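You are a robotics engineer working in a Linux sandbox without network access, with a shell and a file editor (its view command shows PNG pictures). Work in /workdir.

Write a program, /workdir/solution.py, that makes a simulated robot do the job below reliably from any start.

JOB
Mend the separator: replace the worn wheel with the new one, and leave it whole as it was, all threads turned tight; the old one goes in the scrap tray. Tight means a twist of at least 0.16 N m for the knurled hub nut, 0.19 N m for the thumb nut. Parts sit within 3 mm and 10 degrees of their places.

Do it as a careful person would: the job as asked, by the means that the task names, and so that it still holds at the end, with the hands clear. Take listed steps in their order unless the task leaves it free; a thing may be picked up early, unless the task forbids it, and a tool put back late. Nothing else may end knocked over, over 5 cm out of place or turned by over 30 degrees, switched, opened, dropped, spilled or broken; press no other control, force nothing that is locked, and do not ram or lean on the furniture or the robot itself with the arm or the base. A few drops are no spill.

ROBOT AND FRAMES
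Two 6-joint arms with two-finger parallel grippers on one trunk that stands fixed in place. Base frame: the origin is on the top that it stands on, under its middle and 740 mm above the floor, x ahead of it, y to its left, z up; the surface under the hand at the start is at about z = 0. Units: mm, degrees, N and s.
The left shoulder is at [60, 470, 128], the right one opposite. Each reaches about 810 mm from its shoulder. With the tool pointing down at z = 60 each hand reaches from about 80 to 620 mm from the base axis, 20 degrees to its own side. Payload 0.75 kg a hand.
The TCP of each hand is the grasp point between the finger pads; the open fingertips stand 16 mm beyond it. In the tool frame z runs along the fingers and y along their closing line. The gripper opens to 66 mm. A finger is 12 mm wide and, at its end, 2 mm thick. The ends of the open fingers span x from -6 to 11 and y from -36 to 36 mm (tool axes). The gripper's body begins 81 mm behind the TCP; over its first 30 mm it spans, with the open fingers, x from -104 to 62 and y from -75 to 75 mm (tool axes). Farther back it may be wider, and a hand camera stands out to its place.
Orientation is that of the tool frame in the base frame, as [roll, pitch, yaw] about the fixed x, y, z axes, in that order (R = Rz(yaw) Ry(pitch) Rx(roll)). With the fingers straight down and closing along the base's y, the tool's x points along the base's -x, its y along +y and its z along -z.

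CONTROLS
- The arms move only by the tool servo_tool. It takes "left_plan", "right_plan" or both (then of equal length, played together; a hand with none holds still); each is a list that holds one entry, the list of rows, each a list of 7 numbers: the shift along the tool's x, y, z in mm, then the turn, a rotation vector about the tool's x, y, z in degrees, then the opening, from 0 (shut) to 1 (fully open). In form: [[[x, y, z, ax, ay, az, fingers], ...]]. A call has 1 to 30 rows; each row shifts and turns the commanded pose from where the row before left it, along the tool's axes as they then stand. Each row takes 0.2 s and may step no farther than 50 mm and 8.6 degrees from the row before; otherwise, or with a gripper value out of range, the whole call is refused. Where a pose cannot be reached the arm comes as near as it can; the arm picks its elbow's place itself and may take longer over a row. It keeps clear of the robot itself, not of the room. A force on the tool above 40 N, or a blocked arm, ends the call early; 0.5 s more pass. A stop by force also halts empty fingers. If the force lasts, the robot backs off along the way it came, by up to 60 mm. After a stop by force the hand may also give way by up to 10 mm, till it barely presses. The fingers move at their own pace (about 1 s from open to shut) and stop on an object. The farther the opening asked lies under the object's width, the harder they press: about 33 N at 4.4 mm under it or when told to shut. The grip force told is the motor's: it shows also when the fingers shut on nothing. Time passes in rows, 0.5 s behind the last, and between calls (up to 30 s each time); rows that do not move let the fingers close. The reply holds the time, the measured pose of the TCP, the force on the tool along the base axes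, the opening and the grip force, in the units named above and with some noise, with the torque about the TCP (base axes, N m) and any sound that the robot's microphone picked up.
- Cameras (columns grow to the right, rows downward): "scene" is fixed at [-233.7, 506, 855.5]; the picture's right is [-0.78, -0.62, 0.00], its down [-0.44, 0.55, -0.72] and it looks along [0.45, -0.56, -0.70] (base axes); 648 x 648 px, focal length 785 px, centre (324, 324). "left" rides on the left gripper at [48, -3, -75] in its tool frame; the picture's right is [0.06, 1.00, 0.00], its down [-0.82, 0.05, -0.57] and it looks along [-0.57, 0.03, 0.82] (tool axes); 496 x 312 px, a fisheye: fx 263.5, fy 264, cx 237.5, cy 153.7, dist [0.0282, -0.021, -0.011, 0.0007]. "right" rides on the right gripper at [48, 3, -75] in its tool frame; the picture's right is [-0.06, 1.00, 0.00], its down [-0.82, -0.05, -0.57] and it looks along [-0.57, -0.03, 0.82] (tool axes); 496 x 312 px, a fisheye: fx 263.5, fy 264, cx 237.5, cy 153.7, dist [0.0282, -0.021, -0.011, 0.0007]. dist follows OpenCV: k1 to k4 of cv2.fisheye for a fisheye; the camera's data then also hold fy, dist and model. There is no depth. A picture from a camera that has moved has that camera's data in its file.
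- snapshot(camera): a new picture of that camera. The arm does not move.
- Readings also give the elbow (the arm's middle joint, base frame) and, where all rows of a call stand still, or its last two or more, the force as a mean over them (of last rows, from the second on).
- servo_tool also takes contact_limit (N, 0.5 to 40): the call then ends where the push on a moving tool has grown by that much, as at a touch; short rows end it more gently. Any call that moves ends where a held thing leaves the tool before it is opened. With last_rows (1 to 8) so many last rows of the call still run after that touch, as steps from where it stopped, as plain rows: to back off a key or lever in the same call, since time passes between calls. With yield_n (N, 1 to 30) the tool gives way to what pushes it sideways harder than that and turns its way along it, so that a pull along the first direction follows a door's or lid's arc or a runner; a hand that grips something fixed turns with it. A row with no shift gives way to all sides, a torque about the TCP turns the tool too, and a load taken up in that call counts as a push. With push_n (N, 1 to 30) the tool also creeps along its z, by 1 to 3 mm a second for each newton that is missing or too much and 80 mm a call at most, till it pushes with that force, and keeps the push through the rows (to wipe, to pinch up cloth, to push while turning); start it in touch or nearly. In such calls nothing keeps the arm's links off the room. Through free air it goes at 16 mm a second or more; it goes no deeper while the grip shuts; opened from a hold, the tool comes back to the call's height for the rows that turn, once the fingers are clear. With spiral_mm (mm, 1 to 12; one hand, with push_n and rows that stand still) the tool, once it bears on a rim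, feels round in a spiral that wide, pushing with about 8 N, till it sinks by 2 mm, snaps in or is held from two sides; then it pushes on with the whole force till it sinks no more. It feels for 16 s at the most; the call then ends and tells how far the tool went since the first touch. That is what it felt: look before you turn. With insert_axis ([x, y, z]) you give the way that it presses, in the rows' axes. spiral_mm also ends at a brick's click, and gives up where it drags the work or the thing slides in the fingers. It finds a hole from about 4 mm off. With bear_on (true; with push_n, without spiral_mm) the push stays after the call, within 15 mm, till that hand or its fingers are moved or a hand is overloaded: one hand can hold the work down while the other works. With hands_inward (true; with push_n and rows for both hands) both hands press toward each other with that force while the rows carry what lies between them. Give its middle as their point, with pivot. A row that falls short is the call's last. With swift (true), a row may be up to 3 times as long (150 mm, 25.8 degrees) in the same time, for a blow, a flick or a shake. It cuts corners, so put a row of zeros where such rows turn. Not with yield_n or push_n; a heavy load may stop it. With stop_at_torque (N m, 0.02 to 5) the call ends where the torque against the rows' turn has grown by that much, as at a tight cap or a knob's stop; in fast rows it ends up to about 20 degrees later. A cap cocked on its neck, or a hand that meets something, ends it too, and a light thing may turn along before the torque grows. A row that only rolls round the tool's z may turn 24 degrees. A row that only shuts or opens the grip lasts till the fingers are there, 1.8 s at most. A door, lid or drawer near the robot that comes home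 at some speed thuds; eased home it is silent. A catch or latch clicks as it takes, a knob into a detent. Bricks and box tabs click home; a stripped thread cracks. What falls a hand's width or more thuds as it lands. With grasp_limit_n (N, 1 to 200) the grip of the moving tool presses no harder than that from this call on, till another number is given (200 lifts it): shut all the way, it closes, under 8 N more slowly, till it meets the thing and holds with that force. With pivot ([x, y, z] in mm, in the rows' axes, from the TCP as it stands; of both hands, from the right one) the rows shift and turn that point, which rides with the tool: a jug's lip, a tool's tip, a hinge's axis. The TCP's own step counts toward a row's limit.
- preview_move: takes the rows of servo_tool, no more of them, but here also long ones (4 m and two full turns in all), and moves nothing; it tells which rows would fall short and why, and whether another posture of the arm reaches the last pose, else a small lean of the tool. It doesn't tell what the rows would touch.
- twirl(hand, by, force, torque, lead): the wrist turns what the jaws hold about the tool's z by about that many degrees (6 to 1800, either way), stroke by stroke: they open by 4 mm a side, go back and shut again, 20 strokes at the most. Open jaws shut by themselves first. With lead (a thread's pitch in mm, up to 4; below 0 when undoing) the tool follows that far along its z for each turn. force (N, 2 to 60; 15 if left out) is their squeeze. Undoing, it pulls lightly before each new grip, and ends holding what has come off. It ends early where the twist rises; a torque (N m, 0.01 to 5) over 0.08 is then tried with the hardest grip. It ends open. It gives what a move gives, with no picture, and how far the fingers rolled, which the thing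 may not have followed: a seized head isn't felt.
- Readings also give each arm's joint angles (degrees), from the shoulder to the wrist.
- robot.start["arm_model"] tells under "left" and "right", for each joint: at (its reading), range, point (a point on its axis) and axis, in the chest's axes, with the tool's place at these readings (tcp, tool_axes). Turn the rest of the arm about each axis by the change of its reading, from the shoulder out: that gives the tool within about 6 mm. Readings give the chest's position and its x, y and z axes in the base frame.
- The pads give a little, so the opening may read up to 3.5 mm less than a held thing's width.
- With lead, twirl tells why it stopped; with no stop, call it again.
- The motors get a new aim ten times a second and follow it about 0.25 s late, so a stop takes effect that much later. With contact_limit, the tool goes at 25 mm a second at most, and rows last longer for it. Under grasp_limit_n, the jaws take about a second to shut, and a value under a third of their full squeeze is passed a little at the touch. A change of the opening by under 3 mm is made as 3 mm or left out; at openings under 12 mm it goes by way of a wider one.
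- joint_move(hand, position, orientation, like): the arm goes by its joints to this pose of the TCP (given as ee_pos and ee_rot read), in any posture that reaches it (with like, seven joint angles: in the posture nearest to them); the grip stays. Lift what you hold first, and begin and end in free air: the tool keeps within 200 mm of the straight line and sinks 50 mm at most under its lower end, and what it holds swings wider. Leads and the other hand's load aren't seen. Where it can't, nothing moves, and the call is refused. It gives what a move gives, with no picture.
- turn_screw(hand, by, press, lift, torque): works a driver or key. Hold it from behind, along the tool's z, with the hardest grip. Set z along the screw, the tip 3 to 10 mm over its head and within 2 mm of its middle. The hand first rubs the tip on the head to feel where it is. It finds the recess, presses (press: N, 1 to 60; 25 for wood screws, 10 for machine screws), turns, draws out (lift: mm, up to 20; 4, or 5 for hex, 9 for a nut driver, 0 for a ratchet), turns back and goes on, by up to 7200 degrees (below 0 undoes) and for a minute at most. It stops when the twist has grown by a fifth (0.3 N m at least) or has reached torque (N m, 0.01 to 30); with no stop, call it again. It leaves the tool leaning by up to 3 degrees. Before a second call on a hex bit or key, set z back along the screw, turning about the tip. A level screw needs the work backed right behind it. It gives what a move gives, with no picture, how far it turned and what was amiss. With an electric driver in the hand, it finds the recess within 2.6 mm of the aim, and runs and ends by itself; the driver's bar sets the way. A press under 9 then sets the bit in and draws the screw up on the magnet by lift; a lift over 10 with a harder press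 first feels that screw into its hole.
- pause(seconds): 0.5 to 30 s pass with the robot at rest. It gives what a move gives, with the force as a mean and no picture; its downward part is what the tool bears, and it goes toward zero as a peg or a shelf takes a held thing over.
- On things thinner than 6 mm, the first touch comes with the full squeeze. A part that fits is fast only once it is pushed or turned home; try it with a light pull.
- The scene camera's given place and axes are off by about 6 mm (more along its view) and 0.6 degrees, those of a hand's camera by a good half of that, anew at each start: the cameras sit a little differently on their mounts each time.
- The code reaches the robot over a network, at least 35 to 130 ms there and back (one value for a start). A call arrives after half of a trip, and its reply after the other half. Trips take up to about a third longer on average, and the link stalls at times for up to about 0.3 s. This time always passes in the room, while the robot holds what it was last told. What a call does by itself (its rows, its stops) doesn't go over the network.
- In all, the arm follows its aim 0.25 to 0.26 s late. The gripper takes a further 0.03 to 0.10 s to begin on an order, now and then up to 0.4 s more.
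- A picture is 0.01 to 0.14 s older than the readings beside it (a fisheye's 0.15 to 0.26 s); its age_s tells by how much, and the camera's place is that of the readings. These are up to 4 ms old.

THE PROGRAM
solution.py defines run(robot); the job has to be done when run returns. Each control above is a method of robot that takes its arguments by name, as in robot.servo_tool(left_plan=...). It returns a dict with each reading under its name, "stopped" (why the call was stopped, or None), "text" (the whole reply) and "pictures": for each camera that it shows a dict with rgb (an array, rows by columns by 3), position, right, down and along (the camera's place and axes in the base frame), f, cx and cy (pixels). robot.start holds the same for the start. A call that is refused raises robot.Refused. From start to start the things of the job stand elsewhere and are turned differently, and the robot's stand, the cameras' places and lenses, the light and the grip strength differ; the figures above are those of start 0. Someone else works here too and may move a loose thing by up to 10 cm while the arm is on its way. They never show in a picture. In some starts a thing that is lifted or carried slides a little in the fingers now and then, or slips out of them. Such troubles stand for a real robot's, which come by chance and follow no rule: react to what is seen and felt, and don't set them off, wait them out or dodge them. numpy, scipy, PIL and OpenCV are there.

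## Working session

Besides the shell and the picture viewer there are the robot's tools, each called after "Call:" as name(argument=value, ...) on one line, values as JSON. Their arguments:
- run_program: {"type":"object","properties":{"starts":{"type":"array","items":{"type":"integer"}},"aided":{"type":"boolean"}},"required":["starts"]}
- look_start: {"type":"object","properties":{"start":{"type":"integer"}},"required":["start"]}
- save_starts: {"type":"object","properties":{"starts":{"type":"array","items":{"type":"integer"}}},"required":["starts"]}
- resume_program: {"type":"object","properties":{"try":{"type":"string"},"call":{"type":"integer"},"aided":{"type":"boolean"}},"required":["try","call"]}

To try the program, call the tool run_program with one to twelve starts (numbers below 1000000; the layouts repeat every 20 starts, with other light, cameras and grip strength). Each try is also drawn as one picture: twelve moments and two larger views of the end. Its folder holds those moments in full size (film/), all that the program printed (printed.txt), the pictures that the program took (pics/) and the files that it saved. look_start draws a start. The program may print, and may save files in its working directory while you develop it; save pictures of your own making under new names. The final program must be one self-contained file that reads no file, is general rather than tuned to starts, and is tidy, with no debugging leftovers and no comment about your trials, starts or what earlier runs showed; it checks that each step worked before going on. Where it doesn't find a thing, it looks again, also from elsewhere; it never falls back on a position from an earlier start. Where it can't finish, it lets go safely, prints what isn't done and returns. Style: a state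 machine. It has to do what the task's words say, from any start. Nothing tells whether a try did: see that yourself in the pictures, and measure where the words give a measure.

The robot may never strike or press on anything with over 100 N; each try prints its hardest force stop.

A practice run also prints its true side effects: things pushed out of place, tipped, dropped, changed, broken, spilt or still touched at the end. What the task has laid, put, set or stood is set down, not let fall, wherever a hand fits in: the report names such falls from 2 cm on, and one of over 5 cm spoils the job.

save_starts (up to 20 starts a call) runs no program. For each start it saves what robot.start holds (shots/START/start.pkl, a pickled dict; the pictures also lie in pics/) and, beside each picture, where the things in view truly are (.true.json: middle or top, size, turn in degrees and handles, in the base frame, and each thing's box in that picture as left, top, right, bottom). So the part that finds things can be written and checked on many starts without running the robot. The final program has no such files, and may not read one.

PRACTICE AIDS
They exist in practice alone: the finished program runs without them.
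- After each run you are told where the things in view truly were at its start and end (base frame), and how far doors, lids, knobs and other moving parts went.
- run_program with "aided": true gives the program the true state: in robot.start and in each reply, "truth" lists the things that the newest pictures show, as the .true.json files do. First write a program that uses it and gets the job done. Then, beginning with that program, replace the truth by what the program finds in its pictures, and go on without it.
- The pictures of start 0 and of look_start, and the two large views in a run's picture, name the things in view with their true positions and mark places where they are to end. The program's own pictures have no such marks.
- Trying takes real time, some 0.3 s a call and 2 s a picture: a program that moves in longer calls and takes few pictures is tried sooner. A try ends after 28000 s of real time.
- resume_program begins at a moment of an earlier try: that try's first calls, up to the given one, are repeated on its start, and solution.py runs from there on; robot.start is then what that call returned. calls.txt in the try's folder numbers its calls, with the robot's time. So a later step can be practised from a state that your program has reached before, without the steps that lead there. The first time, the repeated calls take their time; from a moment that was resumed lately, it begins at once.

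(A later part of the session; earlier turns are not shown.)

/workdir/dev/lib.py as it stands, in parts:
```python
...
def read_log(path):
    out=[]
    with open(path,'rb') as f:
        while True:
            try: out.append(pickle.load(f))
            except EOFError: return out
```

```bash
cd /workdir && grep -v "hardest press" runs/010_start0/printed.txt | cut -c1-260 | awk 'NR<=260'
```

```text
== survey [None] call 0 t 0
   calibrate left True [0.2,0.3,-0.1,-1.6,1.3,0.2,0.1,0.1,-0.5,-0.,-0.1,2.9,0.7,-3.3,0.2,0.5,0.4,0.4,-0.3,-0.3,278.5,63.2,0.3] T[280.,60.]z112y-90t0
== find [scrap tray] call 10 t 23
   sight left scrap tray -> None T[290.,320.]z0y-90t0 sup 0.26 d[0.1,-0.,0.,-0.,-0.,3.3]
   sight left scrap tray -> None T[290.,320.]z0y-90t0 sup 0.25 d[1.4,0.1,0.1,-0.,-0.,3.2]
   sight left scrap tray -> [284.2,318.2,0.9,0.4] T[290.,320.]z0y-90t0 sup 0.68 d[1.1,-0.4,0.9,0.,-0.1,0.4]
== find [new wheel] call 19 t 46
   sight left new wheel -> [158.6,-36.3,0.6,-85.3] T[160.,-38.]z0y-178t0 sup 0.88 d[0.8,-1.1,0.5,-0.3,-0.2,-2.1] | sup 0.91 d[-0.,-0.,0.1,-0.1,-0.,1.9]
   calibrate right True [-0.4,-0.2,-0.2,2.1,0.,0.5,-0.1,-0.1,-0.5,0.,-0.2,0.6,-0.5,2.1,0.1,0.1,0.2,0.7,0.7,0.1,278.6,63.3,0.4] T[280.,60.]z112y-90t0
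== unscrew [left thumb nut] call 33 t 76
   lower [37] tcp [278.2,115.2,139.3] w -164 op 37.1 F [0.1,-0.2,2.] Mz 0.02 err [0.5,-0.4,-0.2,0.2,-0.2,-0.]
   shut [38] tcp [277.8,114.9,138.7] w -164 op 24.1 F [-0.3,-1.,5.] Mz 0.00 sq 32.7
   roll 328 [39] tcp [278.,115.,139.2] w 163 op 24.1 F [-1.3,0.8,8.7] Mz -0.06
   shut [44] tcp [278.5,114.7,140.7] w -163 op 24.1 F [-1.,-1.1,-1.1] Mz -0.03 sq 33.4
   roll 328 [45] tcp [278.2,114.3,141.7] w 164 op 24.1 F [-0.7,0.1,0.3] Mz -0.05
   shut [52] tcp [276.7,116.5,141.3] w -163 op 24.5 F [-1.2,0.7,0.4] Mz 0.02 sq 33.0
   roll 328 [53] tcp [277.6,117.1,142.1] w 164 op 24.5 F [-2.7,4.,6.8] Mz -0.06
   shut [56] tcp [277.9,115.2,141.8] w -164 op 24.5 F [0.7,-1.,3.7] Mz 0.04 sq 33.0
   roll 328 [57] tcp [278.,115.5,142.8] w 163 op 24.5 F [-2.,1.5,5.9] Mz -0.03
   shut [60] tcp [277.6,115.6,142.1] w -164 op 24.8 F [-0.2,0.1,1.8] Mz 0.02 sq 32.8
   roll 328 [61] tcp [277.8,116.,143.] w 164 op 24.8 F [-1.7,0.3,4.1] Mz -0.05
   shut [68] tcp [278.,115.3,143.8] w -163 op 24.8 F [-0.7,1.6,0.1] Mz 0.02 sq 33.0
   roll 328 [69] tcp [278.,115.3,144.7] w 164 op 24.8 F [-1.,1.3,3.5] Mz -0.06
   nudge [0.,0.,4.5] [70] tcp [278.1,115.3,144.7] w 164 op 24.8 F [0.7,-0.3,-9.3] Mz -0.06
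   nudge [0.,0.,2.] [71] tcp [278.1,115.4,144.7] w 164 op 24.8 F [1.9,-1.3,-11.5] Mz -0.02
   nudge [0.,0.,-6.5] [72] tcp [278.1,115.2,144.7] w 164 op 24.8 F [-0.2,2.5,0.7] Mz -0.02
   shut [77] tcp [278.2,115.,145.] w -163 op 24.8 F [-0.4,0.9,-0.1] Mz 0.03 sq 33.8
   roll 328 [78] tcp [278.3,115.,145.6] w 164 op 24.8 F [-0.2,-0.9,-0.5] Mz 0.00
   nudge [0.,0.,4.5] [79] tcp [277.9,115.5,146.8] w 164 op 24.8 F [0.3,0.1,-0.4] Mz -0.04
   nudge [0.,0.,2.] [80] tcp [277.9,115.7,147.3] w 164 op 24.8 F [0.1,-0.4,-1.4] Mz 0.01
   nudge [0.,0.,2.] [81] tcp [277.4,116.3,148.5] w 164 op 24.8 F [0.1,-0.2,-0.8] Mz 0.01
== draw_off [left thumb nut] call 81 t 170
== park [left thumb nut] call 82 t 171
   grip [0.1,0.6] off [0.4,-0.,22.4] at [161.7,101.4,22.1,165.2] T[164.,99.]z22y-149t1 T[280.,8.]z117y-90t0 sup 1.00 d[-0.,0.2,0.4,2.,0.1,0.] | sup 0.98 d[-0.,-0.2,0.1,0.6,0.1,0.]
   lower [86] tcp [159.,103.,22.5] w -15 op 24.8 F [-0.3,-0.5,-0.4] Mz 0.05 load [159.,103.3,0.1] STOP err [0.5,-0.1,9.1,0.4,-0.1,0.2]
   sight left left thumb nut -> [159.1,103.1,-0.3,164.5] T[161.,101.]z0y-150t0 T[280.,8.]z117y-90t0 sup 0.92 d[0.,-0.2,-0.3,-0.1,-0.,0.]
== unscrew [right thumb nut] call 89 t 189
   lower [91] tcp [279.8,9.8,140.8] w -165 op 36.8 F [1.2,-2.4,1.4] Mz 0.02 err [1.4,-1.9,1.3,0.1,0.2,-0.5]
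   shut [96] tcp [278.3,11.7,139.9] w -165 op 24.5 F [1.8,-1.7,-0.6] Mz 0.05 sq 33.1
   roll 328 [97] tcp [278.6,11.7,140.6] w 163 op 24.1 F [1.1,-1.9,0.7] Mz -0.08
   shut [100] tcp [278.7,11.5,142.] w -164 op 24.1 F [-0.1,-2.6,-0.2] Mz -0.01 sq 32.9
   roll 328 [101] tcp [278.9,11.5,142.6] w 164 op 24.1 F [1.8,-1.4,0.4] Mz -0.04
   shut [106] tcp [278.4,11.5,139.] w -163 op 24.1 F [-0.8,3.7,-1.1] Mz 0.00 sq 32.7
   roll 328 [107] tcp [278.6,11.7,140.2] w 164 op 24.1 F [-1.9,2.1,1.7] Mz -0.04
   shut [113] tcp [277.6,12.3,143.2] w -163 op 24.5 F [-0.3,2.7,0.4] Mz 0.02 sq 32.6
   roll 328 [114] tcp [278.7,12.7,143.6] w 164 op 24.5 F [-2.3,2.5,3.3] Mz -0.01
   shut [117] tcp [278.5,11.3,142.7] w -163 op 24.5 F [-0.8,-0.6,2.6] Mz -0.01 sq 33.2
   roll 328 [118] tcp [278.8,11.3,143.3] w 164 op 24.5 F [-0.2,0.9,2.6] Mz -0.05
   shut [123] tcp [277.7,12.5,143.7] w -163 op 24.5 F [0.1,-0.3,-1.4] Mz -0.07 sq 32.4
   roll 328 [124] tcp [278.6,12.9,144.5] w 164 op 24.5 F [0.6,0.6,1.3] Mz -0.05
   nudge [0.,0.,4.5] [125] tcp [278.6,13.,144.5] w 165 op 24.5 F [0.2,-0.5,-8.1] Mz -0.09
   nudge [0.,0.,2.] [126] tcp [278.6,13.,144.6] w 165 op 24.5 F [0.2,-0.3,-13.6] Mz -0.02
   nudge [0.,0.,-6.5] [127] tcp [278.6,12.9,144.5] w 165 op 24.5 F [0.9,-1.7,-0.1] Mz -0.05
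   shut [131] tcp [278.4,11.5,146.4] w -163 op 24.8 F [1.,-0.4,2.9] Mz -0.04 sq 33.1
   roll 328 [132] tcp [278.6,12.1,146.9] w 164 op 24.8 F [-0.2,2.,-0.2] Mz -0.01
   nudge [0.,0.,4.5] [133] tcp [278.5,12.1,148.2] w 165 op 24.8 F [0.4,1.5,-1.6] Mz -0.02
   nudge [0.,0.,2.] [134] tcp [277.9,12.7,149.8] w 165 op 24.8 F [-1.,2.7,-1.2] Mz -0.01
== draw_off [right thumb nut] call 134 t 272
== park [right thumb nut] call 135 t 272
   grip [0.1,0.6] off [1.4,-0.,22.6] at [160.4,39.8,23.6,171.1] T[161.,101.]z0y-150t0 T[162.,37.]z22y-143t1 sup 1.00 d[-0.1,1.1,0.,2.,0.2,0.] | sup 0.97 d[-0.,0.8,-0.1,0.6,0.1,0.]
   lower [139] tcp [159.,40.3,23.5] w -13 op 24.5 F [-0.1,-0.1,0.6] Mz -0.02 load [159.1,41.4,1.] STOP err [0.5,-1.8,10.,0.,-0.2,0.3]
   sight left right thumb nut -> [159.3,41.,0.2,170.6] T[161.,101.]z0y-150t0 T[161.,39.]z0y-143t0 sup 0.94 d[0.3,-0.4,0.2,-0.1,0.1,-0.]
== lift_off [wheel guard] call 142 t 288
   lower [144] tcp [281.5,62.6,142.8] w 62 op 29.7 F [0.4,0.6,0.9] Mz 0.00 err [0.5,-0.6,-0.7,-0.,0.3,0.4]
   settle [150] err [-0.8,-0.1,-1.6,0.2,0.3,-0.]
   shut [151] tcp [280.7,63.,141.7] w 62 op 16.4 F [-0.4,1.3,-0.1] Mz 0.00 sq 32.6
== draw_off [wheel guard] call 151 t 303
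== park [wheel guard] call 152 t 305
   grip [2.2,0.3] off [1.8,-0.,29.3] at [118.5,182.6,24.,-44.7] T[121.,181.]z24y-135t0 sup 0.78 d[0.5,-0.5,2.2,-0.3,-0.,-0.]
   lower [155] tcp [119.4,182.1,28.8] w 33 op 16.4 F [0.9,-1.2,1.6] Mz 0.04 load [118.1,183.4,-0.5] STOP err [-0.4,0.3,8.5,-0.1,-0.1,0.1]
   sight left wheel guard -> [118.2,183.7,-0.8,-44.9] T[121.,181.]z0y-135t0 sup 1.00 d[0.1,0.3,-0.8,-0.2,-0.2,0.]
== unscrew [hub nut] call 158 t 315
   lower [161] tcp [277.9,63.1,99.2] w -164 op 41.3 F [-0.3,0.5,0.1] Mz 0.04 err [-0.2,-0.5,-4.8,0.4,0.1,-0.2]
   shut [165] tcp [279.2,62.4,105.5] w -164 op 28.0 F [2.1,-2.9,0.5] Mz -0.05 sq 33.2
   roll 328 [166] tcp [278.6,62.4,106.6] w 163 op 28.0 F [2.9,-2.9,-0.9] Mz -0.03
   shut [173] tcp [276.2,65.3,105.8] w -163 op 28.3 F [1.9,-2.9,0.1] Mz -0.03 sq 33.6
   roll 328 [174] tcp [278.1,65.5,106.8] w 164 op 28.3 F [0.7,-1.4,-0.1] Mz -0.04
   shut [179] tcp [277.5,63.9,105.9] w -163 op 28.3 F [1.,1.7,3.] Mz -0.05 sq 33.0
   roll 328 [180] tcp [278.2,64.,106.8] w 165 op 28.3 F [1.,1.1,6.3] Mz -0.09
   shut [185] tcp [277.5,64.1,108.2] w -163 op 28.3 F [-1.3,-0.3,-0.6] Mz -0.06 sq 33.3
   roll 328 [186] tcp [278.3,64.3,109.3] w 164 op 28.3 F [-1.9,2.4,-0.4] Mz -0.07
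   shut [190] tcp [277.6,63.7,109.3] w -164 op 28.3 F [1.4,-0.7,3.6] Mz -0.10 sq 32.6
   roll 328 [191] tcp [278.,63.7,109.9] w 164 op 28.3 F [0.2,0.2,4.5] Mz -0.05
   shut [197] tcp [276.5,64.5,109.7] w -163 op 28.7 F [1.8,-1.5,-0.3] Mz -0.06 sq 32.9
   roll 328 [198] tcp [278.1,64.8,111.] w 165 op 28.3 F [0.,0.,0.3] Mz -0.07
   nudge [0.,0.,4.5] [199] tcp [278.1,64.8,111.] w 165 op 28.3 F [1.9,-0.9,-7.6] Mz -0.06
   nudge [0.,0.,2.] [200] tcp [278.1,64.9,111.] w 165 op 28.3 F [2.5,-1.1,-12.4] Mz -0.03
   nudge [0.,0.,-6.5] [201] tcp [278.1,64.8,111.] w 165 op 28.3 F [1.1,-0.8,0.7] Mz -0.05
   shut [206] tcp [277.1,64.2,111.3] w -164 op 28.3 F [1.,-3.3,0.] Mz -0.04 sq 33.0
   roll 328 [207] tcp [278.2,64.8,111.9] w 164 op 28.3 F [-0.4,-1.1,0.2] Mz -0.01
   nudge [0.,0.,4.5] [208] tcp [278.1,64.8,112.] w 165 op 28.3 F [2.3,-3.2,-1.9] Mz -0.03
   nudge [0.,0.,2.] [209] tcp [278.1,64.8,112.2] w 165 op 28.3 F [0.7,-3.4,-2.6] Mz -0.01
   nudge [0.,0.,2.] [210] tcp [278.1,64.7,113.6] w 165 op 28.3 F [2.,-4.1,-2.3] Mz -0.04
   nudge [0.,0.,2.] [211] tcp [277.1,68.2,114.1] w 164 op 28.3 F [0.4,0.3,-2.6] Mz -0.02
   nudge [0.,0.,-10.5] [212] tcp [278.2,64.3,112.4] w 164 op 28.3 F [0.4,-0.9,-0.6] Mz 0.00
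   shut [217] tcp [277.5,64.,110.9] w -163 op 28.3 F [1.5,-1.4,3.8] Mz -0.04 sq 32.8
   roll 328 [218] tcp [277.9,64.3,110.9] w 164 op 28.3 F [-0.1,-1.3,2.5] Mz -0.06
   nudge [0.,0.,4.5] [219] tcp [277.5,64.5,113.] w 165 op 28.3 F [-1.6,1.9,-2.1] Mz -0.03
   nudge [0.,0.,2.] [220] tcp [276.9,65.7,113.2] w 165 op 28.3 F [1.5,-0.2,-0.7] Mz 0.00
   nudge [0.,0.,2.] [221] tcp [276.2,67.3,113.5] w 165 op 28.3 F [-0.3,2.2,-1.9] Mz -0.02
== draw_off [hub nut] call 221 t 423
== park [hub nut] call 222 t 425
   grip [2.9,2.6] off [2.7,0.1,18.1] at [174.9,299.4,24.8,-102.8] T[180.,297.]z25y-79t1 sup 0.95 d[-2.1,0.2,2.9,0.6,2.5,-0.1]
   lower [225] tcp [179.7,301.1,18.2] w 55 op 28.3 F [1.2,-0.3,0.7] Mz -0.01 load [177.6,301.,-0.] STOP err [-0.7,-2.2,8.9,-0.2,0.6,0.]
   sight left hub nut -> [178.4,301.3,-1.2,-102.6] T[182.,299.]z0y-78t0 sup 0.92 d[0.8,0.3,-1.2,0.,0.2,0.]
== lift_off [spacer collar] call 228 t 436
   lower [230] tcp [281.,62.8,90.9] w 62 op 37.4 F [-0.2,0.1,-0.2] Mz 0.02 err [0.,-0.4,-0.1,0.1,-0.2,0.]
   settle [230] err [0.,-0.4,-0.1,0.1,-0.2,0.]
   shut [231] tcp [280.5,62.6,90.6] w 62 op 23.8 F [1.1,-1.,5.] Mz 0.01 sq 33.0
== draw_off [spacer collar] call 231 t 444
== park [spacer collar] call 232 t 446
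   grip [0.1,0.2] off [2.9,0.1,18.9] at [78.8,263.9,21.3,-0.3] T[82.,262.]z23y-91t1 sup 0.61 d[-0.4,-0.,0.5,-0.8,-1.9,-0.1] | sup 0.69 d[-0.4,0.1,0.1,-0.2,-0.1,-0.]
   lower [235] tcp [80.7,264.1,17.4] w 84 op 23.8 F [0.9,-1.2,0.6] Mz 0.04 load [77.9,264.3,-1.5] STOP err [-0.7,1.,7.5,0.2,-0.2,-0.5]
   sight left spacer collar -> [78.,264.,-0.9,-0.5] T[81.,262.]z0y-91t0 sup 0.89 d[0.1,-0.3,-0.9,-0.2,-0.3,0.]
== lift_off [worn wheel] call 238 t 457
   lower [241] tcp [279.3,62.1,77.] w 2 op 41.6 F [0.9,-2.5,0.6] Mz 0.00 err [-0.5,1.1,-2.,0.6,0.3,0.1]
   settle [245] err [0.3,-0.5,0.4,-0.,0.,-0.]
   shut [246] tcp [279.9,60.1,79.4] w 2 op 28.7 F [-1.2,3.1,-0.6] Mz -0.04 sq 33.2
== draw_off [worn wheel] call 246 t 470
== scrap [worn wheel] call 247 t 474
   sight left scrap tray -> [287.6,323.8,-1.7,0.8] T[290.,320.]z0y-90t0 sup 0.76 d[-1.2,0.9,-2.5,0.1,0.9,0.4]
   grip [0.2,0.9] off [2.3,0.1,28.8] at [286.3,321.2,36.8,60.9] T[291.,319.]z37y-22t2 sup 0.68 d[0.5,0.1,0.5,-0.3,-2.1,-0.] | sup 0.59 d[0.2,0.1,0.2,-0.1,-0.9,-0.]
   lower [252] tcp [289.2,323.7,31.6] w 33 op 27.3 F [-0.7,-0.6,1.1] Mz 0.00 load [286.5,323.7,2.9] STOP err [-1.,0.,9.5,-0.2,0.1,-0.3]
   sight left worn wheel -> [286.1,323.9,3.9,60.4] T[291.,321.]z4y-22t0 sup 0.81 d[-0.4,0.2,1.5,-0.4,-0.3,-0.]
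   sight left scrap tray -> None T[290.,320.]z0y-90t0 
== find [scrap tray] call 257 t 488
   sight left scrap tray -> None T[290.,320.]z0y-90t0 sup 0.40 d[0.7,0.9,0.1,-0.4,0.1,1.9]
   sight left scrap tray -> None T[290.,320.]z0y-90t0 sup 0.33 d[1.2,1.4,0.1,-0.2,0.1,2.1]
   sight left scrap tray -> None T[290.,320.]z0y-90t0 sup 0.25 d[-1.3,-0.1,-0.1,-0.,0.,2.4]
   [290 servo_tool] stopped in row 6 (right hand): the arm was blocked (upper arm on something outside); the commanded pose is now the measured one
find: stopped in row 6 (right hand): the arm was blocked (upper arm on something outside); the commanded pose is now the measured one
== recover [scrap tray] call 290 t 574
== find [scrap tray] call 291 t 575
   sight left scrap tray -> None T[290.,320.]z0y-90t0 sup 0.35 d[0.3,1.4,0.1,-0.3,0.1,2.]
   sight left scrap tray -> None T[290.,320.]z0y-90t0 sup 0.37 d[-2.3,1.7,-0.1,-0.3,0.2,2.1]
   sight left scrap tray -> None T[290.,320.]z0y-90t0 sup 0.25 d[-1.,-0.1,-0.1,-0.,0.,2.6]
   [325 servo_tool] stopped in row 6 (right hand): the arm was blocked (upper arm on something outside); the commanded pose is now the measured one
find: stopped in row 6 (right hand): the arm was blocked (upper arm on something outside); the commanded pose is now the measured one
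== recover [scrap tray] call 325 t 665
== find [scrap tray] call 326 t 666
   sight left scrap tray -> None T[290.,320.]z0y-90t0 sup 0.41 d[0.4,0.9,0.,-0.4,0.2,1.6]
   sight left scrap tray -> None T[290.,320.]z0y-90t0 sup 0.36 d[0.9,1.5,0.,-0.3,0.2,2.2]
   sight left scrap tray -> None T[290.,320.]z0y-90t0 sup 0.25 d[-0.9,-0.1,-0.,-0.,0.,2.6]
   [360 servo_tool] stopped in row 6 (right hand): the arm was blocked (upper arm on something outside); the commanded pose is now the measured one
find: stopped in row 6 (right hand): the arm was blocked (upper arm on something outside); the commanded pose is now the measured one
== recover [scrap tray] call 360 t 758
== find [scrap tray] call 361 t 758
   sight left scrap tray -> None T[290.,320.]z0y-90t0 sup 0.40 d[0.9,0.9,0.1,-0.4,0.1,1.7]
   sight left scrap tray -> None T[290.,320.]z0y-90t0 sup 0.37 d[-1.8,-2.3,-0.2,-0.3,0.2,2.]
   sight left scrap tray -> None T[290.,320.]z0y-90t0 sup 0.25 d[-1.,0.6,-0.1,-0.,-0.,2.2]
   [395 servo_tool] stopped in row 6 (right hand): the arm was blocked (upper arm on something outside); the commanded pose is now the measured one
find: stopped in row 6 (right hand): the arm was blocked (upper arm on something outside); the commanded pose is now the measured one
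== recover [scrap tray] call 395 t 851
== find [scrap tray] call 396 t 852
   sight left scrap tray -> None T[290.,320.]z0y-90t0 sup 0.35 d[1.2,1.2,0.1,-0.3,0.2,1.7]
   sight left scrap tray -> None T[290.,320.]z0y-90t0 sup 0.25 d[-0.8,-0.,-0.,-0.,0.,2.6]
   [428 servo_tool] stopped in row 6 (right hand): the arm was blocked (upper arm on something outside); the commanded pose is now the measured one
find: stopped in row 6 (right hand): the arm was blocked (upper arm on something outside); the commanded pose is now the measured one
== recover [scrap tray] call 428 t 942
== find [scrap tray] call 429 t 942
   sight left scrap tray -> None T[290.,320.]z0y-90t0 sup 0.40 d[1.1,0.7,0.,-0.4,0.2,1.8]
   sight left scrap tray -> None T[290.,320.]z0y-90t0 sup 0.37 d[-2.5,1.6,-0.,-0.3,0.2,2.2]
   sight left scrap tray -> None T[290.,320.]z0y-90t0 sup 0.26 d[2.1,0.1,0.1,-0.,-0.,2.4]
   [463 servo_tool] stopped in row 6 (right hand): the arm was blocked (upper arm on something outside); the commanded pose is now the measured one
find: stopped in row 6 (right hand): the arm was blocked (upper arm on something outside); the commanded pose is now the measured one
== recover [scrap tray] call 463 t 1036
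== find [scrap tray] call 464 t 1037
   sight left scrap tray -> None T[290.,320.]z0y-90t0 sup 0.36 d[0.7,1.3,0.2,-0.2,0.1,2.1]
   sight left scrap tray -> None T[290.,320.]z0y-90t0 sup 0.37 d[-2.5,1.7,-0.1,-0.3,0.2,1.8]
   sight left scrap tray -> None T[290.,320.]z0y-90t0 sup 0.25 d[-1.5,-0.1,-0.1,-0.,0.,2.3]
   [498 servo_tool] stopped in row 6 (right hand): the arm was blocked (upper arm on something outside); the commanded pose is now the measured one
find: stopped in row 6 (right hand): the arm was blocked (upper arm on something outside); the commanded pose is now the measured one
== recover [scrap tray] call 498 t 1128
== find [scrap tray] call 499 t 1128
   sight left scrap tray -> None T[290.,320.]z0y-90t0 sup 0.35 d[1.,1.4,0.1,-0.3,0.2,2.2]
   sight left scrap tray -> None T[290.,320.]z0y-90t0 sup 0.25 d[-1.,0.6,-0.1,-0.,-0.,2.3]
   [531 servo_tool] stopped in row 6 (right hand): the arm was blocked (upper arm on something outside); the commanded pose is now the measured one
find: stopped in row 6 (right hand): the arm was blocked (upper arm on something outside); the commanded pose is now the measured one
== recover [scrap tray] call 531 t 1216
== find [scrap tray] call 532 t 1217
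   sight left scrap tray -> None T[290.,320.]z0y-90t0 sup 0.39 d[0.9,0.9,0.1,-0.4,0.2,1.9]
   sight left scrap tray -> None T[290.,320.]z0y-90t0 sup 0.35 d[1.1,1.6,0.2,-0.3,0.2,2.1]
   sight left scrap tray -> None T[290.,320.]z0y-90t0 sup 0.26 d[2.3,0.6,0.1,-0.,-0.,2.5]
   [566 servo_tool] stopped in row 6 (right hand): the arm was blocked (upper arm on something outside); the commanded pose is now the measured one
find: stopped in row 6 (right hand): the arm was blocked (upper arm on something outside); the commanded pose is now the measured one
== recover [scrap tray] call 566 t 1310
== find [scrap tray] call 567 t 1311
   sight left scrap tray -> None T[290.,320.]z0y-90t0 sup 0.40 d[0.6,0.9,0.1,-0.3,0.1,2.]
   sight left scrap tray -> None T[290.,320.]z0y-90t0 sup 0.34 d[1.3,-2.1,-0.,-0.2,0.1,2.2]
   sight left scrap tray -> None T[290.,320.]z0y-90t0 sup 0.25 d[-1.1,-0.1,-0.1,-0.,0.,2.4]
   [601 servo_tool] stopped in row 6 (right hand): the arm was blocked (upper arm on something outside); the commanded pose is now the measured one
find: stopped in row 6 (right hand): the arm was blocked (upper arm on something outside); the commanded pose is now the measured one
== recover [scrap tray] call 601 t 1401
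== find [scrap tray] call 602 t 1402
   sight left scrap tray -> None T[290.,320.]z0y-90t0 sup 0.39 d[0.5,1.,0.1,-0.4,0.2,1.9]
   sight left scrap tray -> None T[290.,320.]z0y-90t0 sup 0.37 d[-2.5,1.7,-0.1,-0.3,0.2,1.8]
   sight left scrap tray -> None T[290.,320.]z0y-90t0 sup 0.25 d[-1.,-0.1,-0.1,-0.,0.,2.5]
   [636 servo_tool] stopped in row 6 (right hand): the arm was blocked (upper arm on something outside); the commanded pose is now the measured one
find: stopped in row 6 (right hand): the arm was blocked (upper arm on something outside); the commanded pose is now the measured one
== recover [scrap tray] call 636 t 1492
== find [scrap tray] call 637 t 1493
   sight left scrap tray -> None T[290.,320.]z0y-90t0 sup 0.37 d[-2.4,1.8,-0.,-0.3,0.2,1.9]
   sight left scrap tray -> None T[290.,320.]z0y-90t0 sup 0.25 d[-1.3,-0.1,-0.1,-0.,0.,2.5]
   [669 servo_tool] stopped in row 6 (right hand): the arm was blocked (upper arm on something outside); the commanded pose is now the measured one
find: stopped in row 6 (right hand): the arm was blocked (upper arm on something outside); the commanded pose is now the measured one
== recover [scrap tray] call 669 t 1581
== find [scrap tray] call 670 t 1582
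   sight left scrap tray -> None T[290.,320.]z0y-90t0 sup 0.41 d[1.,0.8,0.1,-0.3,0.1,1.9]
   sight left scrap tray -> None T[290.,320.]z0y-90t0 sup 0.37 d[0.9,2.2,-0.,-0.3,0.2,2.]
   sight left scrap tray -> None T[290.,320.]z0y-90t0 sup 0.25 d[-1.4,1.6,-0.1,-0.,-0.,2.3]
   sight left scrap tray -> None T[290.,320.]z0y-90t0 sup 0.31 d[-0.4,1.3,-0.,0.,-0.,2.3]
   [706 servo_tool] stopped in row 6 (right hand): the arm was blocked (upper arm on something outside); the commanded pose is now the measured one
find: stopped in row 6 (right hand): the arm was blocked (upper arm on something outside); the commanded pose is now the measured one
== recover [scrap tray] call 706 t 1675
== find [scrap tray] call 707 t 1676
   sight left scrap tray -> None T[290.,320.]z0y-90t0 sup 0.41 d[0.7,1.,0.1,-0.3,0.1,1.8]
   sight left scrap tray -> None T[290.,320.]z0y-90t0 sup 0.37 d[1.,1.9,0.1,-0.3,0.2,1.9]
   sight left scrap tray -> None T[290.,320.]z0y-90t0 sup 0.25 d[-1.4,-0.1,-0.1,-0.,0.,2.4]
   sight left scrap tray -> None T[290.,320.]z0y-90t0 sup 0.33 d[-0.5,0.4,-0.,0.3,-0.2,2.7]
   [743 servo_tool] stopped in row 6 (right hand): the arm was blocked (upper arm on something outside); the commanded pose is now the measured one
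find: stopped in row 6 (right hand): the arm was blocked (upper arm on something outside); the commanded pose is now the measured one
== recover [scrap tray] call 743 t 1769
== find [scrap tray] call 744 t 1770
   sight left scrap tray -> None T[290.,320.]z0y-90t0 sup 0.32 d[1.1,0.6,0.1,0.2,-0.1,2.6]
   sight left scrap tray -> None T[290.,320.]z0y-90t0 sup 0.25 d[-1.3,0.6,-0.1,-0.,-0.,2.3]
   [776 servo_tool] stopped in row 6 (right hand): the arm was blocked (upper arm on something outside); the commanded pose is now the measured one
find: stopped in row 6 (right hand): the arm was blocked (upper arm on something outside); the commanded pose is now the measured one
== finish [scrap tray] call 776 t 1860
Not done: the worn wheel isn't in the scrap tray; the new wheel isn't on its seat; the spacer collar isn't on its seat; the hub nut isn't on its seat; the wheel guard isn't on its seat; the right thumb nut isn't on its seat; the left thumb nut isn't on its sea
drags [-1.,2.,2.,0.,4.,-1.,2.,2.,1.,0.,4.,0.,2.,-2.,2.,8.,0.,2.,-2.] END t 1862.8 cpu 656
```

View /workdir/runs/010_start0/film.png

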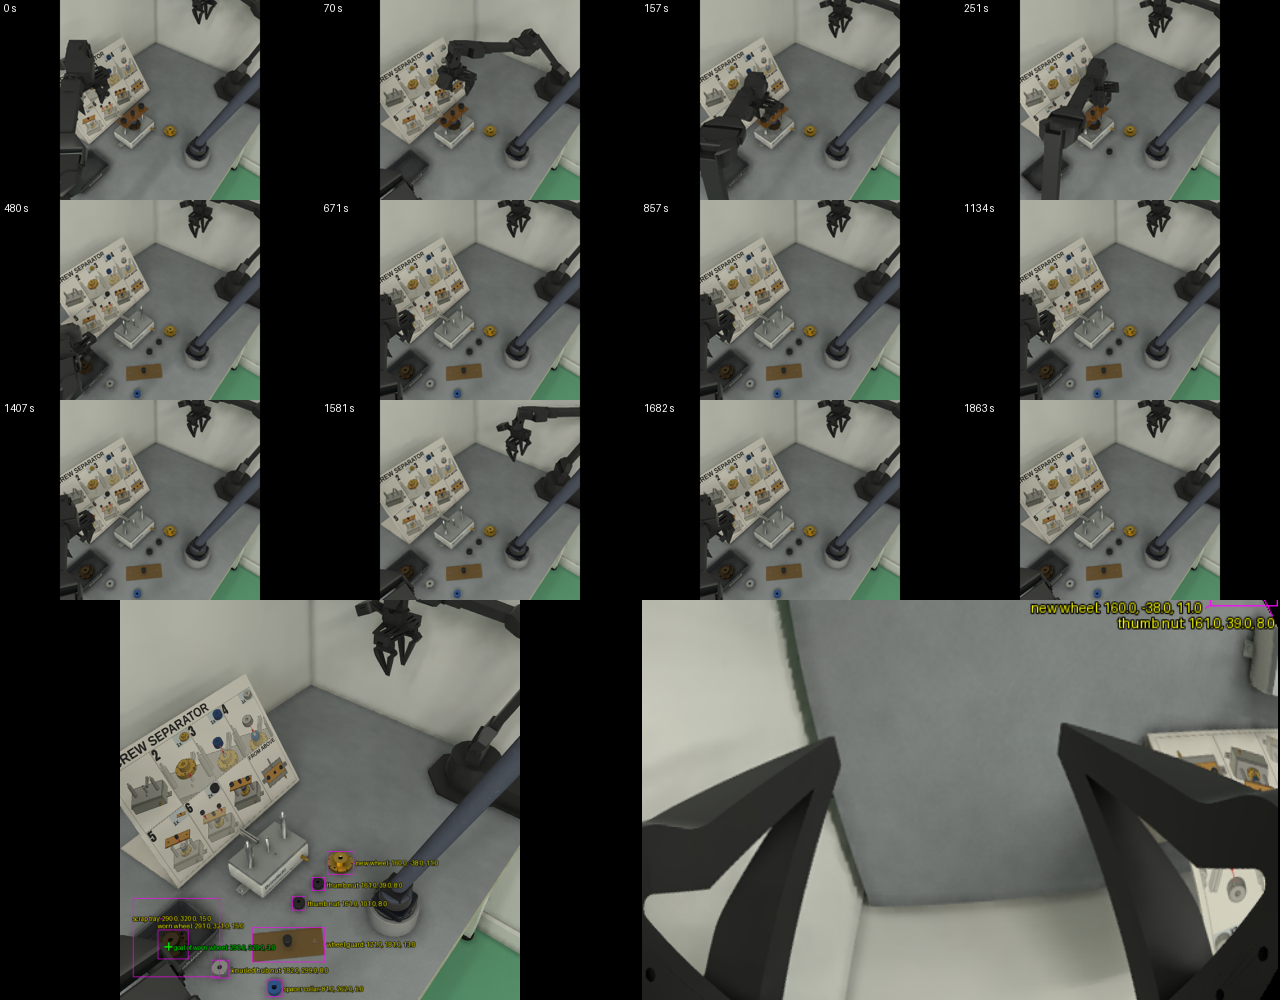

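```bash
cd /workdir && grep -v "hardest press" runs/010_start15/printed.txt | grep -v -E "roll 328|   shut|nudge" | cut -c1-260 | awk 'NR<=75'; echo; grep -v "hardest press" runs/010_start4/printed.txt | grep -v -E "roll 328|   shut|nudge" | cut -c1-260 | awk 'NR<=62'
```

```text
== survey [None] call 0 t 0
   calibrate left True [0.2,0.3,0.3,-5.7,0.,-0.,0.1,0.,-0.,0.1,-0.2,-0.2,1.4,4.2,0.,0.2,-0.1,0.5,0.2,-0.9,238.1,71.,1.5] T[230.,60.]z112y-90t0
== find [scrap tray] call 11 t 31
   sight left scrap tray -> None T[240.,320.]z0y-90t0 sup 0.26 d[-0.5,0.4,0.3,0.1,-0.2,-0.7]
   sight left scrap tray -> None T[240.,320.]z0y-90t0 sup 0.26 d[-1.6,-1.7,-0.2,0.,0.,-1.9]
   sight left scrap tray -> None T[240.,320.]z0y-90t0 sup 0.29 d[-0.9,-2.7,0.9,0.2,-0.4,4.3]
   sight left scrap tray -> None T[240.,320.]z0y-90t0 sup 0.31 d[0.3,2.6,0.5,0.1,-0.2,-1.9]
   sight left scrap tray -> None T[240.,320.]z0y-90t0 sup 0.22 d[1.3,-2.8,-0.,0.,0.,1.6]
   [48 servo_tool] stopped in row 4 (right hand): the arm was blocked (upper arm on something outside); the commanded pose is now the measured one
find: stopped in row 4 (right hand): the arm was blocked (upper arm on something outside); the commanded pose is now the measured one
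== recover [scrap tray] call 48 t 134
   [49 servo_tool] the right upper arm leant on something, up to 11 N
== find [scrap tray] call 49 t 135
   [51 servo_tool] the right upper arm leant on something, up to 5 N
   sight left scrap tray -> [239.5,326.4,0.1,1.5] T[240.,320.]z0y-90t0 sup 0.65 d[-1.2,-1.4,0.1,-0.1,-0.1,1.5]
== find [new wheel] call 57 t 154
   sight left new wheel -> [245.7,205.3,0.7,73.9] T[243.,193.]z0y-20t0 sup 0.86 d[-0.7,0.4,0.6,0.1,-0.1,-13.7] | sup 0.87 d[-0.1,-0.,0.1,-0.,-0.,2.6]
== unscrew [left thumb nut] call 60 t 158
   lower [62] tcp [237.9,122.7,137.1] w -164 op 37.1 F [0.7,-0.3,1.6] Mz 0.01 err [1.6,-0.7,-2.4,0.2,0.,0.2]
== draw_off [left thumb nut] call 104 t 240
== park [left thumb nut] call 105 t 241
   grip [0.4,0.5] off [1.4,0.,22.1] at [118.8,128.7,19.4,80.3] T[112.,121.]z20y125t1 T[230.,8.]z117y-90t0 sup 0.97 d[1.5,0.,1.1,0.2,-1.8,0.] | sup 0.90 d[0.8,-0.,0.4,0.1,-0.5,0.]
   lower [110] tcp [116.3,130.4,21.7] w -100 op 24.8 F [0.9,0.,2.8] Mz 0.03 load [117.6,130.4,-0.5] STOP err [-0.6,-0.7,8.5,0.2,-0.3,-0.1]
   sight left left thumb nut -> [117.4,130.8,-0.3,80.] T[111.,122.]z0y124t0 T[230.,8.]z117y-90t0 sup 0.85 d[-0.2,0.4,-0.3,0.1,0.2,-0.]
== unscrew [right thumb nut] call 113 t 264
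   lower [115] tcp [239.8,20.7,136.1] w -164 op 36.7 F [0.5,-0.7,0.1] Mz 0.01 err [0.7,1.1,-3.4,0.4,0.2,-0.1]
== draw_off [right thumb nut] call 163 t 349
== park [right thumb nut] call 164 t 350
   grip [0.2,0.6] off [0.3,-0.,22.3] at [135.6,188.3,23.8,40.7] T[111.,122.]z0y124t0 T[130.,180.]z24y83t1 sup 1.00 d[0.2,-0.1,0.5,-1.,-1.4,0.] | sup 0.98 d[-0.2,0.2,0.2,-0.3,-0.5,0.]
   lower [168] tcp [134.6,191.2,22.2] w -150 op 24.5 F [-0.5,-1.3,2.4] Mz 0.01 load [134.6,190.9,-0.2] STOP err [-3.5,0.1,8.8,-0.5,0.,-0.2]
   sight left right thumb nut -> [134.7,192.,0.,40.2] T[111.,122.]z0y124t0 T[130.,184.]z0y82t0 sup 0.82 d[0.1,0.1,0.,0.1,0.,-0.]
== lift_off [wheel guard] call 171 t 368
   lower [174] tcp [240.3,71.1,141.9] w 67 op 29.6 F [0.,-1.2,1.1] Mz 0.00 err [-0.3,0.,-1.6,0.2,0.3,-0.]
   settle [180] err [0.1,0.8,0.8,0.1,-0.,0.2]
== draw_off [wheel guard] call 181 t 386
== park [wheel guard] call 182 t 387
   grip [0.5,0.1] off [2.4,0.4,32.] at [59.2,227.5,20.4,-0.3] T[55.,221.]z19y-92t1 sup 0.79 d[0.2,0.2,-0.6,0.3,-0.2,0.1] | sup 0.74 d[0.1,0.4,-0.5,0.,-0.1,0.1]
   lower [185] tcp [61.5,228.,31.5] w 89 op 16.3 F [0.1,-0.7,2.4] Mz -0.03 load [59.2,228.,-0.5] STOP err [0.9,-2.7,8.5,-0.6,-0.3,-0.2]
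   sight left wheel guard -> [58.9,227.7,-0.7,-0.4] T[55.,221.]z0y-92t0 sup 1.00 d[-0.3,-0.3,-0.7,0.1,-0.3,0.]
== unscrew [hub nut] call 188 t 397
   lower [191] tcp [236.8,72.5,99.6] w -164 op 41.1 F [0.6,0.3,1.2] Mz 0.02 err [-0.9,1.1,-4.4,0.7,0.5,0.1]
== draw_off [hub nut] call 240 t 489
== park [hub nut] call 241 t 490
   [242 servo_tool] stopped in row 5 (left hand): the held thing left the tool; the commanded pose is now the measured one
park: the hub nut has slipped out of the fingers
== recover [hub nut] call 243 t 494
== find [hub nut] call 245 t 497
   seated hub nut -> None T[75.,11.]z-6y-150t90 sup 0.40 d[0.1,-0.,5.3,0.,0.4,-0.]
   seated hub nut -> None T[75.,11.]z-6y-150t90 sup 0.39 d[-0.1,-0.1,-1.7,0.1,0.1,-0.]
   sight left hub nut -> None T[75.,11.]z-6y-150t90 
   sight left hub nut -> None T[75.,11.]z-6y-150t90 sup 0.00 d[0.,0.,0.,0.,0.,0.]
   sight left hub nut -> None T[75.,11.]z-6y-150t90 sup 0.00 d[0.,0.,0.,0.,0.,0.]
   sight left hub nut -> None T[75.,11.]z-6y-150t90 sup 0.00 d[0.,0.,0.,0.,0.,0.]
   sight left hub nut -> None T[75.,11.]z-6y-150t90 
   [286 servo_tool] stopped in row 4 (right hand): the arm was blocked (upper arm on something outside); the commanded pose is now the measured one
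find: stopped in row 4 (right hand): the arm was blocked (upper arm on something outside); the commanded pose is now the measured one
== recover [hub nut] call 286 t 573
   [287 servo_tool] the right upper arm leant on something, up to 11 N
== find [hub nut] call 287 t 574
   [288 servo_tool] the right upper arm leant on something, up to 4 N
   seated hub nut -> None T[75.,11.]z-6y-150t90 sup 0.48 d[0.2,-0.,2.6,-0.4,1.5,0.]
   seated hub nut -> None T[75.,11.]z-6y-150t90 sup 0.46 d[0.1,-0.,-4.4,-0.4,1.2,0.]
   sight left hub nut -> None T[75.,11.]z-6y-150t90 sup 0.00 d[0.,0.,0.,0.,0.,0.]
   sight left hub nut -> None T[75.,11.]z-6y-150t90 sup 0.00 d[0.,0.,0.,0.,0.,0.]
   sight left hub nut -> None T[75.,11.]z-6y-150t90 sup 0.00 d[0.,0.,0.,0.,0.,0.]
   sight left hub nut -> None T[75.,11.]z-6y-150t90 
   sight left hub nut -> None T[75.,11.]z-6y-150t90 sup 0.41 d[-1.5,-2.4,-0.,0.,-0.,-0.]
   [331 servo_tool] stopped in row 4 (right hand): the arm was blocked (upper arm on something outside); the commanded pose is now the measured one
find: stopped in row 4 (right hand): the arm was blocked (upper arm on something outside); the commanded pose is now the measured one
== recover [hub nut] call 331 t 667
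   [332 servo_tool] the right upper arm leant on something, up to 5 N
== find [hub nut] call 332 t 668
   [333 servo_tool] the right upper arm leant on something, up to 4 N
   seated hub nut -> None T[75.,11.]z-6y-150t90 sup 0.38 d[0.1,-0.2,4.2,0.6,0.6,-0.]
   seated hub nut -> None T[75.,11.]z-6y-150t90 sup 0.37 d[0.,-0.2,-2.9,0.6,0.4,-0.]

== survey [None] call 0 t 0
   calibrate left True [-0.,0.,-0.3,-0.8,2.6,-1.9,0.2,0.,-0.2,-0.,0.,0.1,0.7,5.,0.3,0.3,-0.2,0.4,0.2,-0.6,324.,61.2,0.6] T[330.,60.]z112y-90t0
== find [scrap tray] call 11 t 27
   sight left scrap tray -> [331.7,315.7,1.7,0.6] T[340.,320.]z0y-90t0 sup 0.68 d[0.2,1.8,1.7,-0.1,-0.4,0.6]
== find [new wheel] call 16 t 43
   calibrate right True [-0.,-0.5,0.6,2.3,-0.5,-2.6,-0.3,-0.1,-0.1,0.1,-0.1,-2.1,2.2,4.,-0.,-0.,-0.1,0.4,0.,-0.1,324.9,62.2,0.7] T[330.,60.]z112y-90t0
   sight right new wheel -> [310.3,-176.1,-0.2,-83.8] T[315.,-177.]z0y-176t0 sup 0.82 d[-0.5,0.5,-0.1,-0.4,0.2,6.9] | sup 0.86 d[0.,-0.,-0.,-0.1,0.,1.8]
== unscrew [left thumb nut] call 30 t 71
   lower [34] tcp [323.7,114.6,140.2] w -164 op 36.9 F [0.7,-0.1,1.6] Mz 0.01 err [0.7,1.1,0.7,0.4,-0.2,0.2]
== draw_off [left thumb nut] call 79 t 165
== park [left thumb nut] call 80 t 166
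   grip [0.1,0.6] off [2.7,0.,22.4] at [207.5,102.8,20.,160.6] T[213.,102.]z21y-157t1 T[330.,8.]z117y-90t0 sup 0.98 d[-0.1,2.8,0.7,2.3,0.3,0.] | sup 0.93 d[0.,2.1,0.,0.6,0.1,0.]
   lower [84] tcp [205.,100.3,21.8] w -21 op 24.6 F [-0.3,1.8,0.9] Mz 0.02 load [205.,103.,-0.6] STOP err [1.1,1.6,8.3,0.6,-0.1,0.5]
   sight left left thumb nut -> [205.4,102.4,-0.7,160.6] T[211.,102.]z0y-157t0 T[330.,8.]z117y-90t0 sup 0.94 d[0.4,-0.6,-0.7,-0.1,0.1,-0.]
== unscrew [right thumb nut] call 87 t 185
   lower [89] tcp [325.6,6.5,134.8] w -165 op 36.6 F [3.2,-4.8,1.3] Mz 0.05 err [1.5,-3.,-4.7,0.1,-0.,-0.6]
== draw_off [right thumb nut] call 137 t 271
== park [right thumb nut] call 138 t 272
   grip [0.1,0.7] off [1.6,-0.,22.4] at [206.9,159.1,23.,167.] T[211.,102.]z0y-157t0 T[213.,159.]z24y-141t1 sup 1.00 d[-0.1,1.5,0.4,2.1,0.3,0.] | sup 0.98 d[-0.,1.,0.,0.7,0.2,0.]
   lower [142] tcp [205.1,157.5,21.6] w -25 op 24.6 F [0.4,0.1,0.9] Mz 0.01 load [205.3,158.6,-0.8] STOP err [1.2,-2.3,8.2,-0.7,-0.3,0.4]
   sight left right thumb nut -> [205.3,159.,-0.3,166.7] T[211.,102.]z0y-157t0 T[211.,158.]z0y-141t0 sup 0.91 d[-0.,-0.6,-0.3,-0.,-0.,0.]
== lift_off [wheel guard] call 145 t 286
   lower [147] tcp [326.9,60.1,141.] w 58 op 29.4 F [0.2,-1.,0.1] Mz -0.02 err [0.4,-1.,-2.5,0.,0.1,0.3]
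   settle [153] err [0.2,-1.,0.6,-0.1,0.1,-0.2]
== draw_off [wheel guard] call 154 t 299
== park [wheel guard] call 155 t 301
   grip [0.,0.4] off [3.2,-0.2,31.5] at [147.2,61.1,19.,45.] T[153.,62.]z19y-46t0 sup 0.76 d[-0.3,-0.7,-0.1,-0.1,0.7,0.1] | sup 0.78 d[-0.4,-0.6,-0.,-0.1,0.4,0.1]
   lower [158] tcp [147.6,62.5,30.8] w 123 op 16.2 F [0.2,1.1,-0.8] Mz -0.05 load [145.8,59.9,-0.8] STOP err [1.7,-0.9,8.2,-0.6,-0.1,0.1]
   sight left wheel guard -> [145.5,60.4,-0.8,45.1] T[151.,60.]z0y-46t0 sup 1.00 d[-0.3,0.4,-0.8,-0.1,-0.3,-0.1]
== unscrew [hub nut] call 161 t 312
   lower [164] tcp [323.4,60.8,101.6] w -164 op 41.4 F [0.5,-0.5,0.6] Mz 0.03 err [-0.1,-0.7,-2.4,0.1,0.1,-0.2]
== draw_off [hub nut] call 212 t 406
== park [hub nut] call 213 t 407
   grip [4.1,3.2] off [2.3,0.,16.9] at [222.6,217.7,27.,-107.4] T[230.,217.]z26y-62t1 sup 0.97 d[-1.7,0.1,4.1,0.1,3.2,-0.1]
   lower [216] tcp [222.1,221.1,17.4] w 57 op 29.1 F [1.,0.3,0.4] Mz 0.02 load [220.4,221.,0.5] STOP err [-3.2,-0.1,9.5,-0.2,1.,0.5]
   sight left hub nut -> [221.3,220.8,-0.7,-107.] T[228.,221.]z0y-62t0 sup 0.89 d[-0.1,-0.2,-0.7,-0.,0.1,-0.]
== lift_off [spacer collar] call 219 t 418
   lower [221] tcp [326.5,62.2,85.4] w 57 op 36.9 F [0.3,-0.1,1.4] Mz -0.01 err [0.,1.,-5.6,0.5,-0.1,-0.1]
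   settle [225] err [-0.3,-0.3,-0.1,-0.1,-0.,0.]
== draw_off [spacer collar] call 226 t 430
== park [spacer collar] call 227 t 431
   grip [0.8,4.4] off [2.1,-0.,19.8] at [229.8,-41.8,22.1,-134.6] T[235.,-42.]z22y135t1 sup 0.66 d[-0.3,-0.3,-0.8,-3.7,2.4,0.1]
   lower [231] tcp [224.5,-40.9,20.4] w -63 op 23.7 F [0.3,-0.7,3.7] Mz 0.00 load [227.1,-38.2,0.9] STOP err [2.9,0.8,9.8,-0.3,-0.5,-0.3]
   sight left spacer collar -> [226.8,-38.4,-0.4,-135.4] T[232.,-39.]z0y134t0 sup 0.85 d[-0.2,-0.2,-0.4,-0.3,-0.,-0.]
== lift_off [worn wheel] call 234 t 446
   lower [236] tcp [324.5,58.8,78.5] w -2 op 41.7 F [0.3,-0.1,1.4] Mz -0.01 err [-0.7,-0.2,-0.5,-0.3,-0.1,0.2]
   settle [242] err [-1.7,0.2,0.2,0.2,0.4,0.2]
== draw_off [worn wheel] call 243 t 461
== scrap [worn wheel] call 244 t 464
   sight left scrap tray -> None T[340.,320.]z0y-90t0 sup 0.60 d[1.5,1.1,-1.9,-0.4,0.7,0.7]
   sight left scrap tray -> [334.1,317.3,-1.5,1.] T[340.,320.]z0y-90t0 sup 0.65 d[-2.2,-0.3,-1.5,0.1,0.5,1.]
   grip [0.1,0.5] off [0.3,-0.,28.9] at [336.9,314.5,35.9,60.7] T[344.,313.]z35y-23t1 sup 0.68 d[2.2,-0.,0.1,-0.4,-0.8,-0.] | sup 0.65 d[2.2,0.,0.1,-0.2,-0.5,0.]
   lower [260] tcp [334.9,316.8,33.3] w 30 op 27.3 F [-0.4,0.1,1.6] Mz -0.02 load [334.6,316.7,4.4] STOP err [0.3,-0.4,10.9,-0.4,-0.6,0.2]
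   sight left worn wheel -> [334.6,316.9,4.9,60.9] T[342.,316.]z4y-23t0 sup 0.84 d[-0.,0.2,2.4,-0.2,-0.3,-0.]
   sight left scrap tray -> None T[340.,320.]z0y-90t0 
== find [scrap tray] call 265 t 509
   sight left scrap tray -> None T[340.,320.]z0y-90t0 sup 0.30 d[0.6,-0.1,-0.,0.,-0.,0.8]
   [294 servo_tool] stopped in row 6 (right hand): the arm was blocked (upper arm on something outside); the commanded pose is now the measured one
find: stopped in row 6 (right hand): the arm was blocked (upper arm on something outside); the commanded pose is now the measured one
== recover [scrap tray] call 294 t 589
== find [scrap tray] call 295 t 590
   sight left scrap tray -> None T[340.,320.]z0y-90t0 sup 0.32 d[0.3,-0.1,-0.,0.,-0.,0.8]
```

```bash
cd /workdir && python3 - <<'E'
import sys; sys.path.insert(0,'dev')
from lib import *
for run in ('010_start0','010_start15','010_start4'):
    L=read_log(f'runs/{run}/log.pkl')
    k=0
    for n,(name,kw,r) in enumerate(L):
        if r.get('stopped') and 'blocked' in r['stopped']:
            for m in (n-2,n,n+1):
                r=L[m][2]
                if 'right_elbow' in r: print(run,m,r['right_ee_pos'],r['right_elbow'],r['right_joint angles'])
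            k+=1
            if k>=1: break
    del L
E
```

```text
010_start0 288 [320.5, -335.5, 213.5] [57.2, -471.9, 434.0] [28.6, -11.9, 0.0, 105.8, -1.9, 86.9, 27.4]
010_start0 290 [234.9, -335.2, 215.0] [1.0, -518.1, 424.2] [39.0, -25.7, 0.0, 117.5, -1.5, 89.0, 38.9]
010_start0 291 [235.0, -335.1, 215.1] [1.0, -518.1, 424.2] [39.0, -25.7, 0.0, 117.5, -1.6, 89.0, 38.8]
010_start15 46 [276.9, -330.4, 217.9] [26.2, -492.3, 430.8] [32.8, -18.9, 0.0, 111.5, 0.0, 87.7, 32.6]
010_start15 48 [229.9, -333.5, 219.9] [-2.8, -520.9, 423.0] [38.9, -26.6, 0.0, 117.2, -0.1, 89.7, 39.5]
010_start15 49 [229.9, -333.3, 220.0] [-2.8, -520.9, 423.0] [38.9, -26.6, 0.0, 117.2, 0.0, 89.7, 39.5]
010_start4 292 [339.4, -340.1, 216.9] [72.0, -464.0, 434.1] [26.4, -8.8, 0.0, 102.1, -2.3, 88.1, 29.0]
010_start4 294 [237.2, -335.7, 217.9] [3.1, -515.9, 424.9] [39.0, -25.1, 0.0, 116.5, -2.0, 89.8, 42.2]
010_start4 295 [237.4, -335.7, 218.0] [3.1, -515.9, 424.9] [39.0, -25.1, 0.0, 116.5, -2.0, 89.8, 42.2]
```

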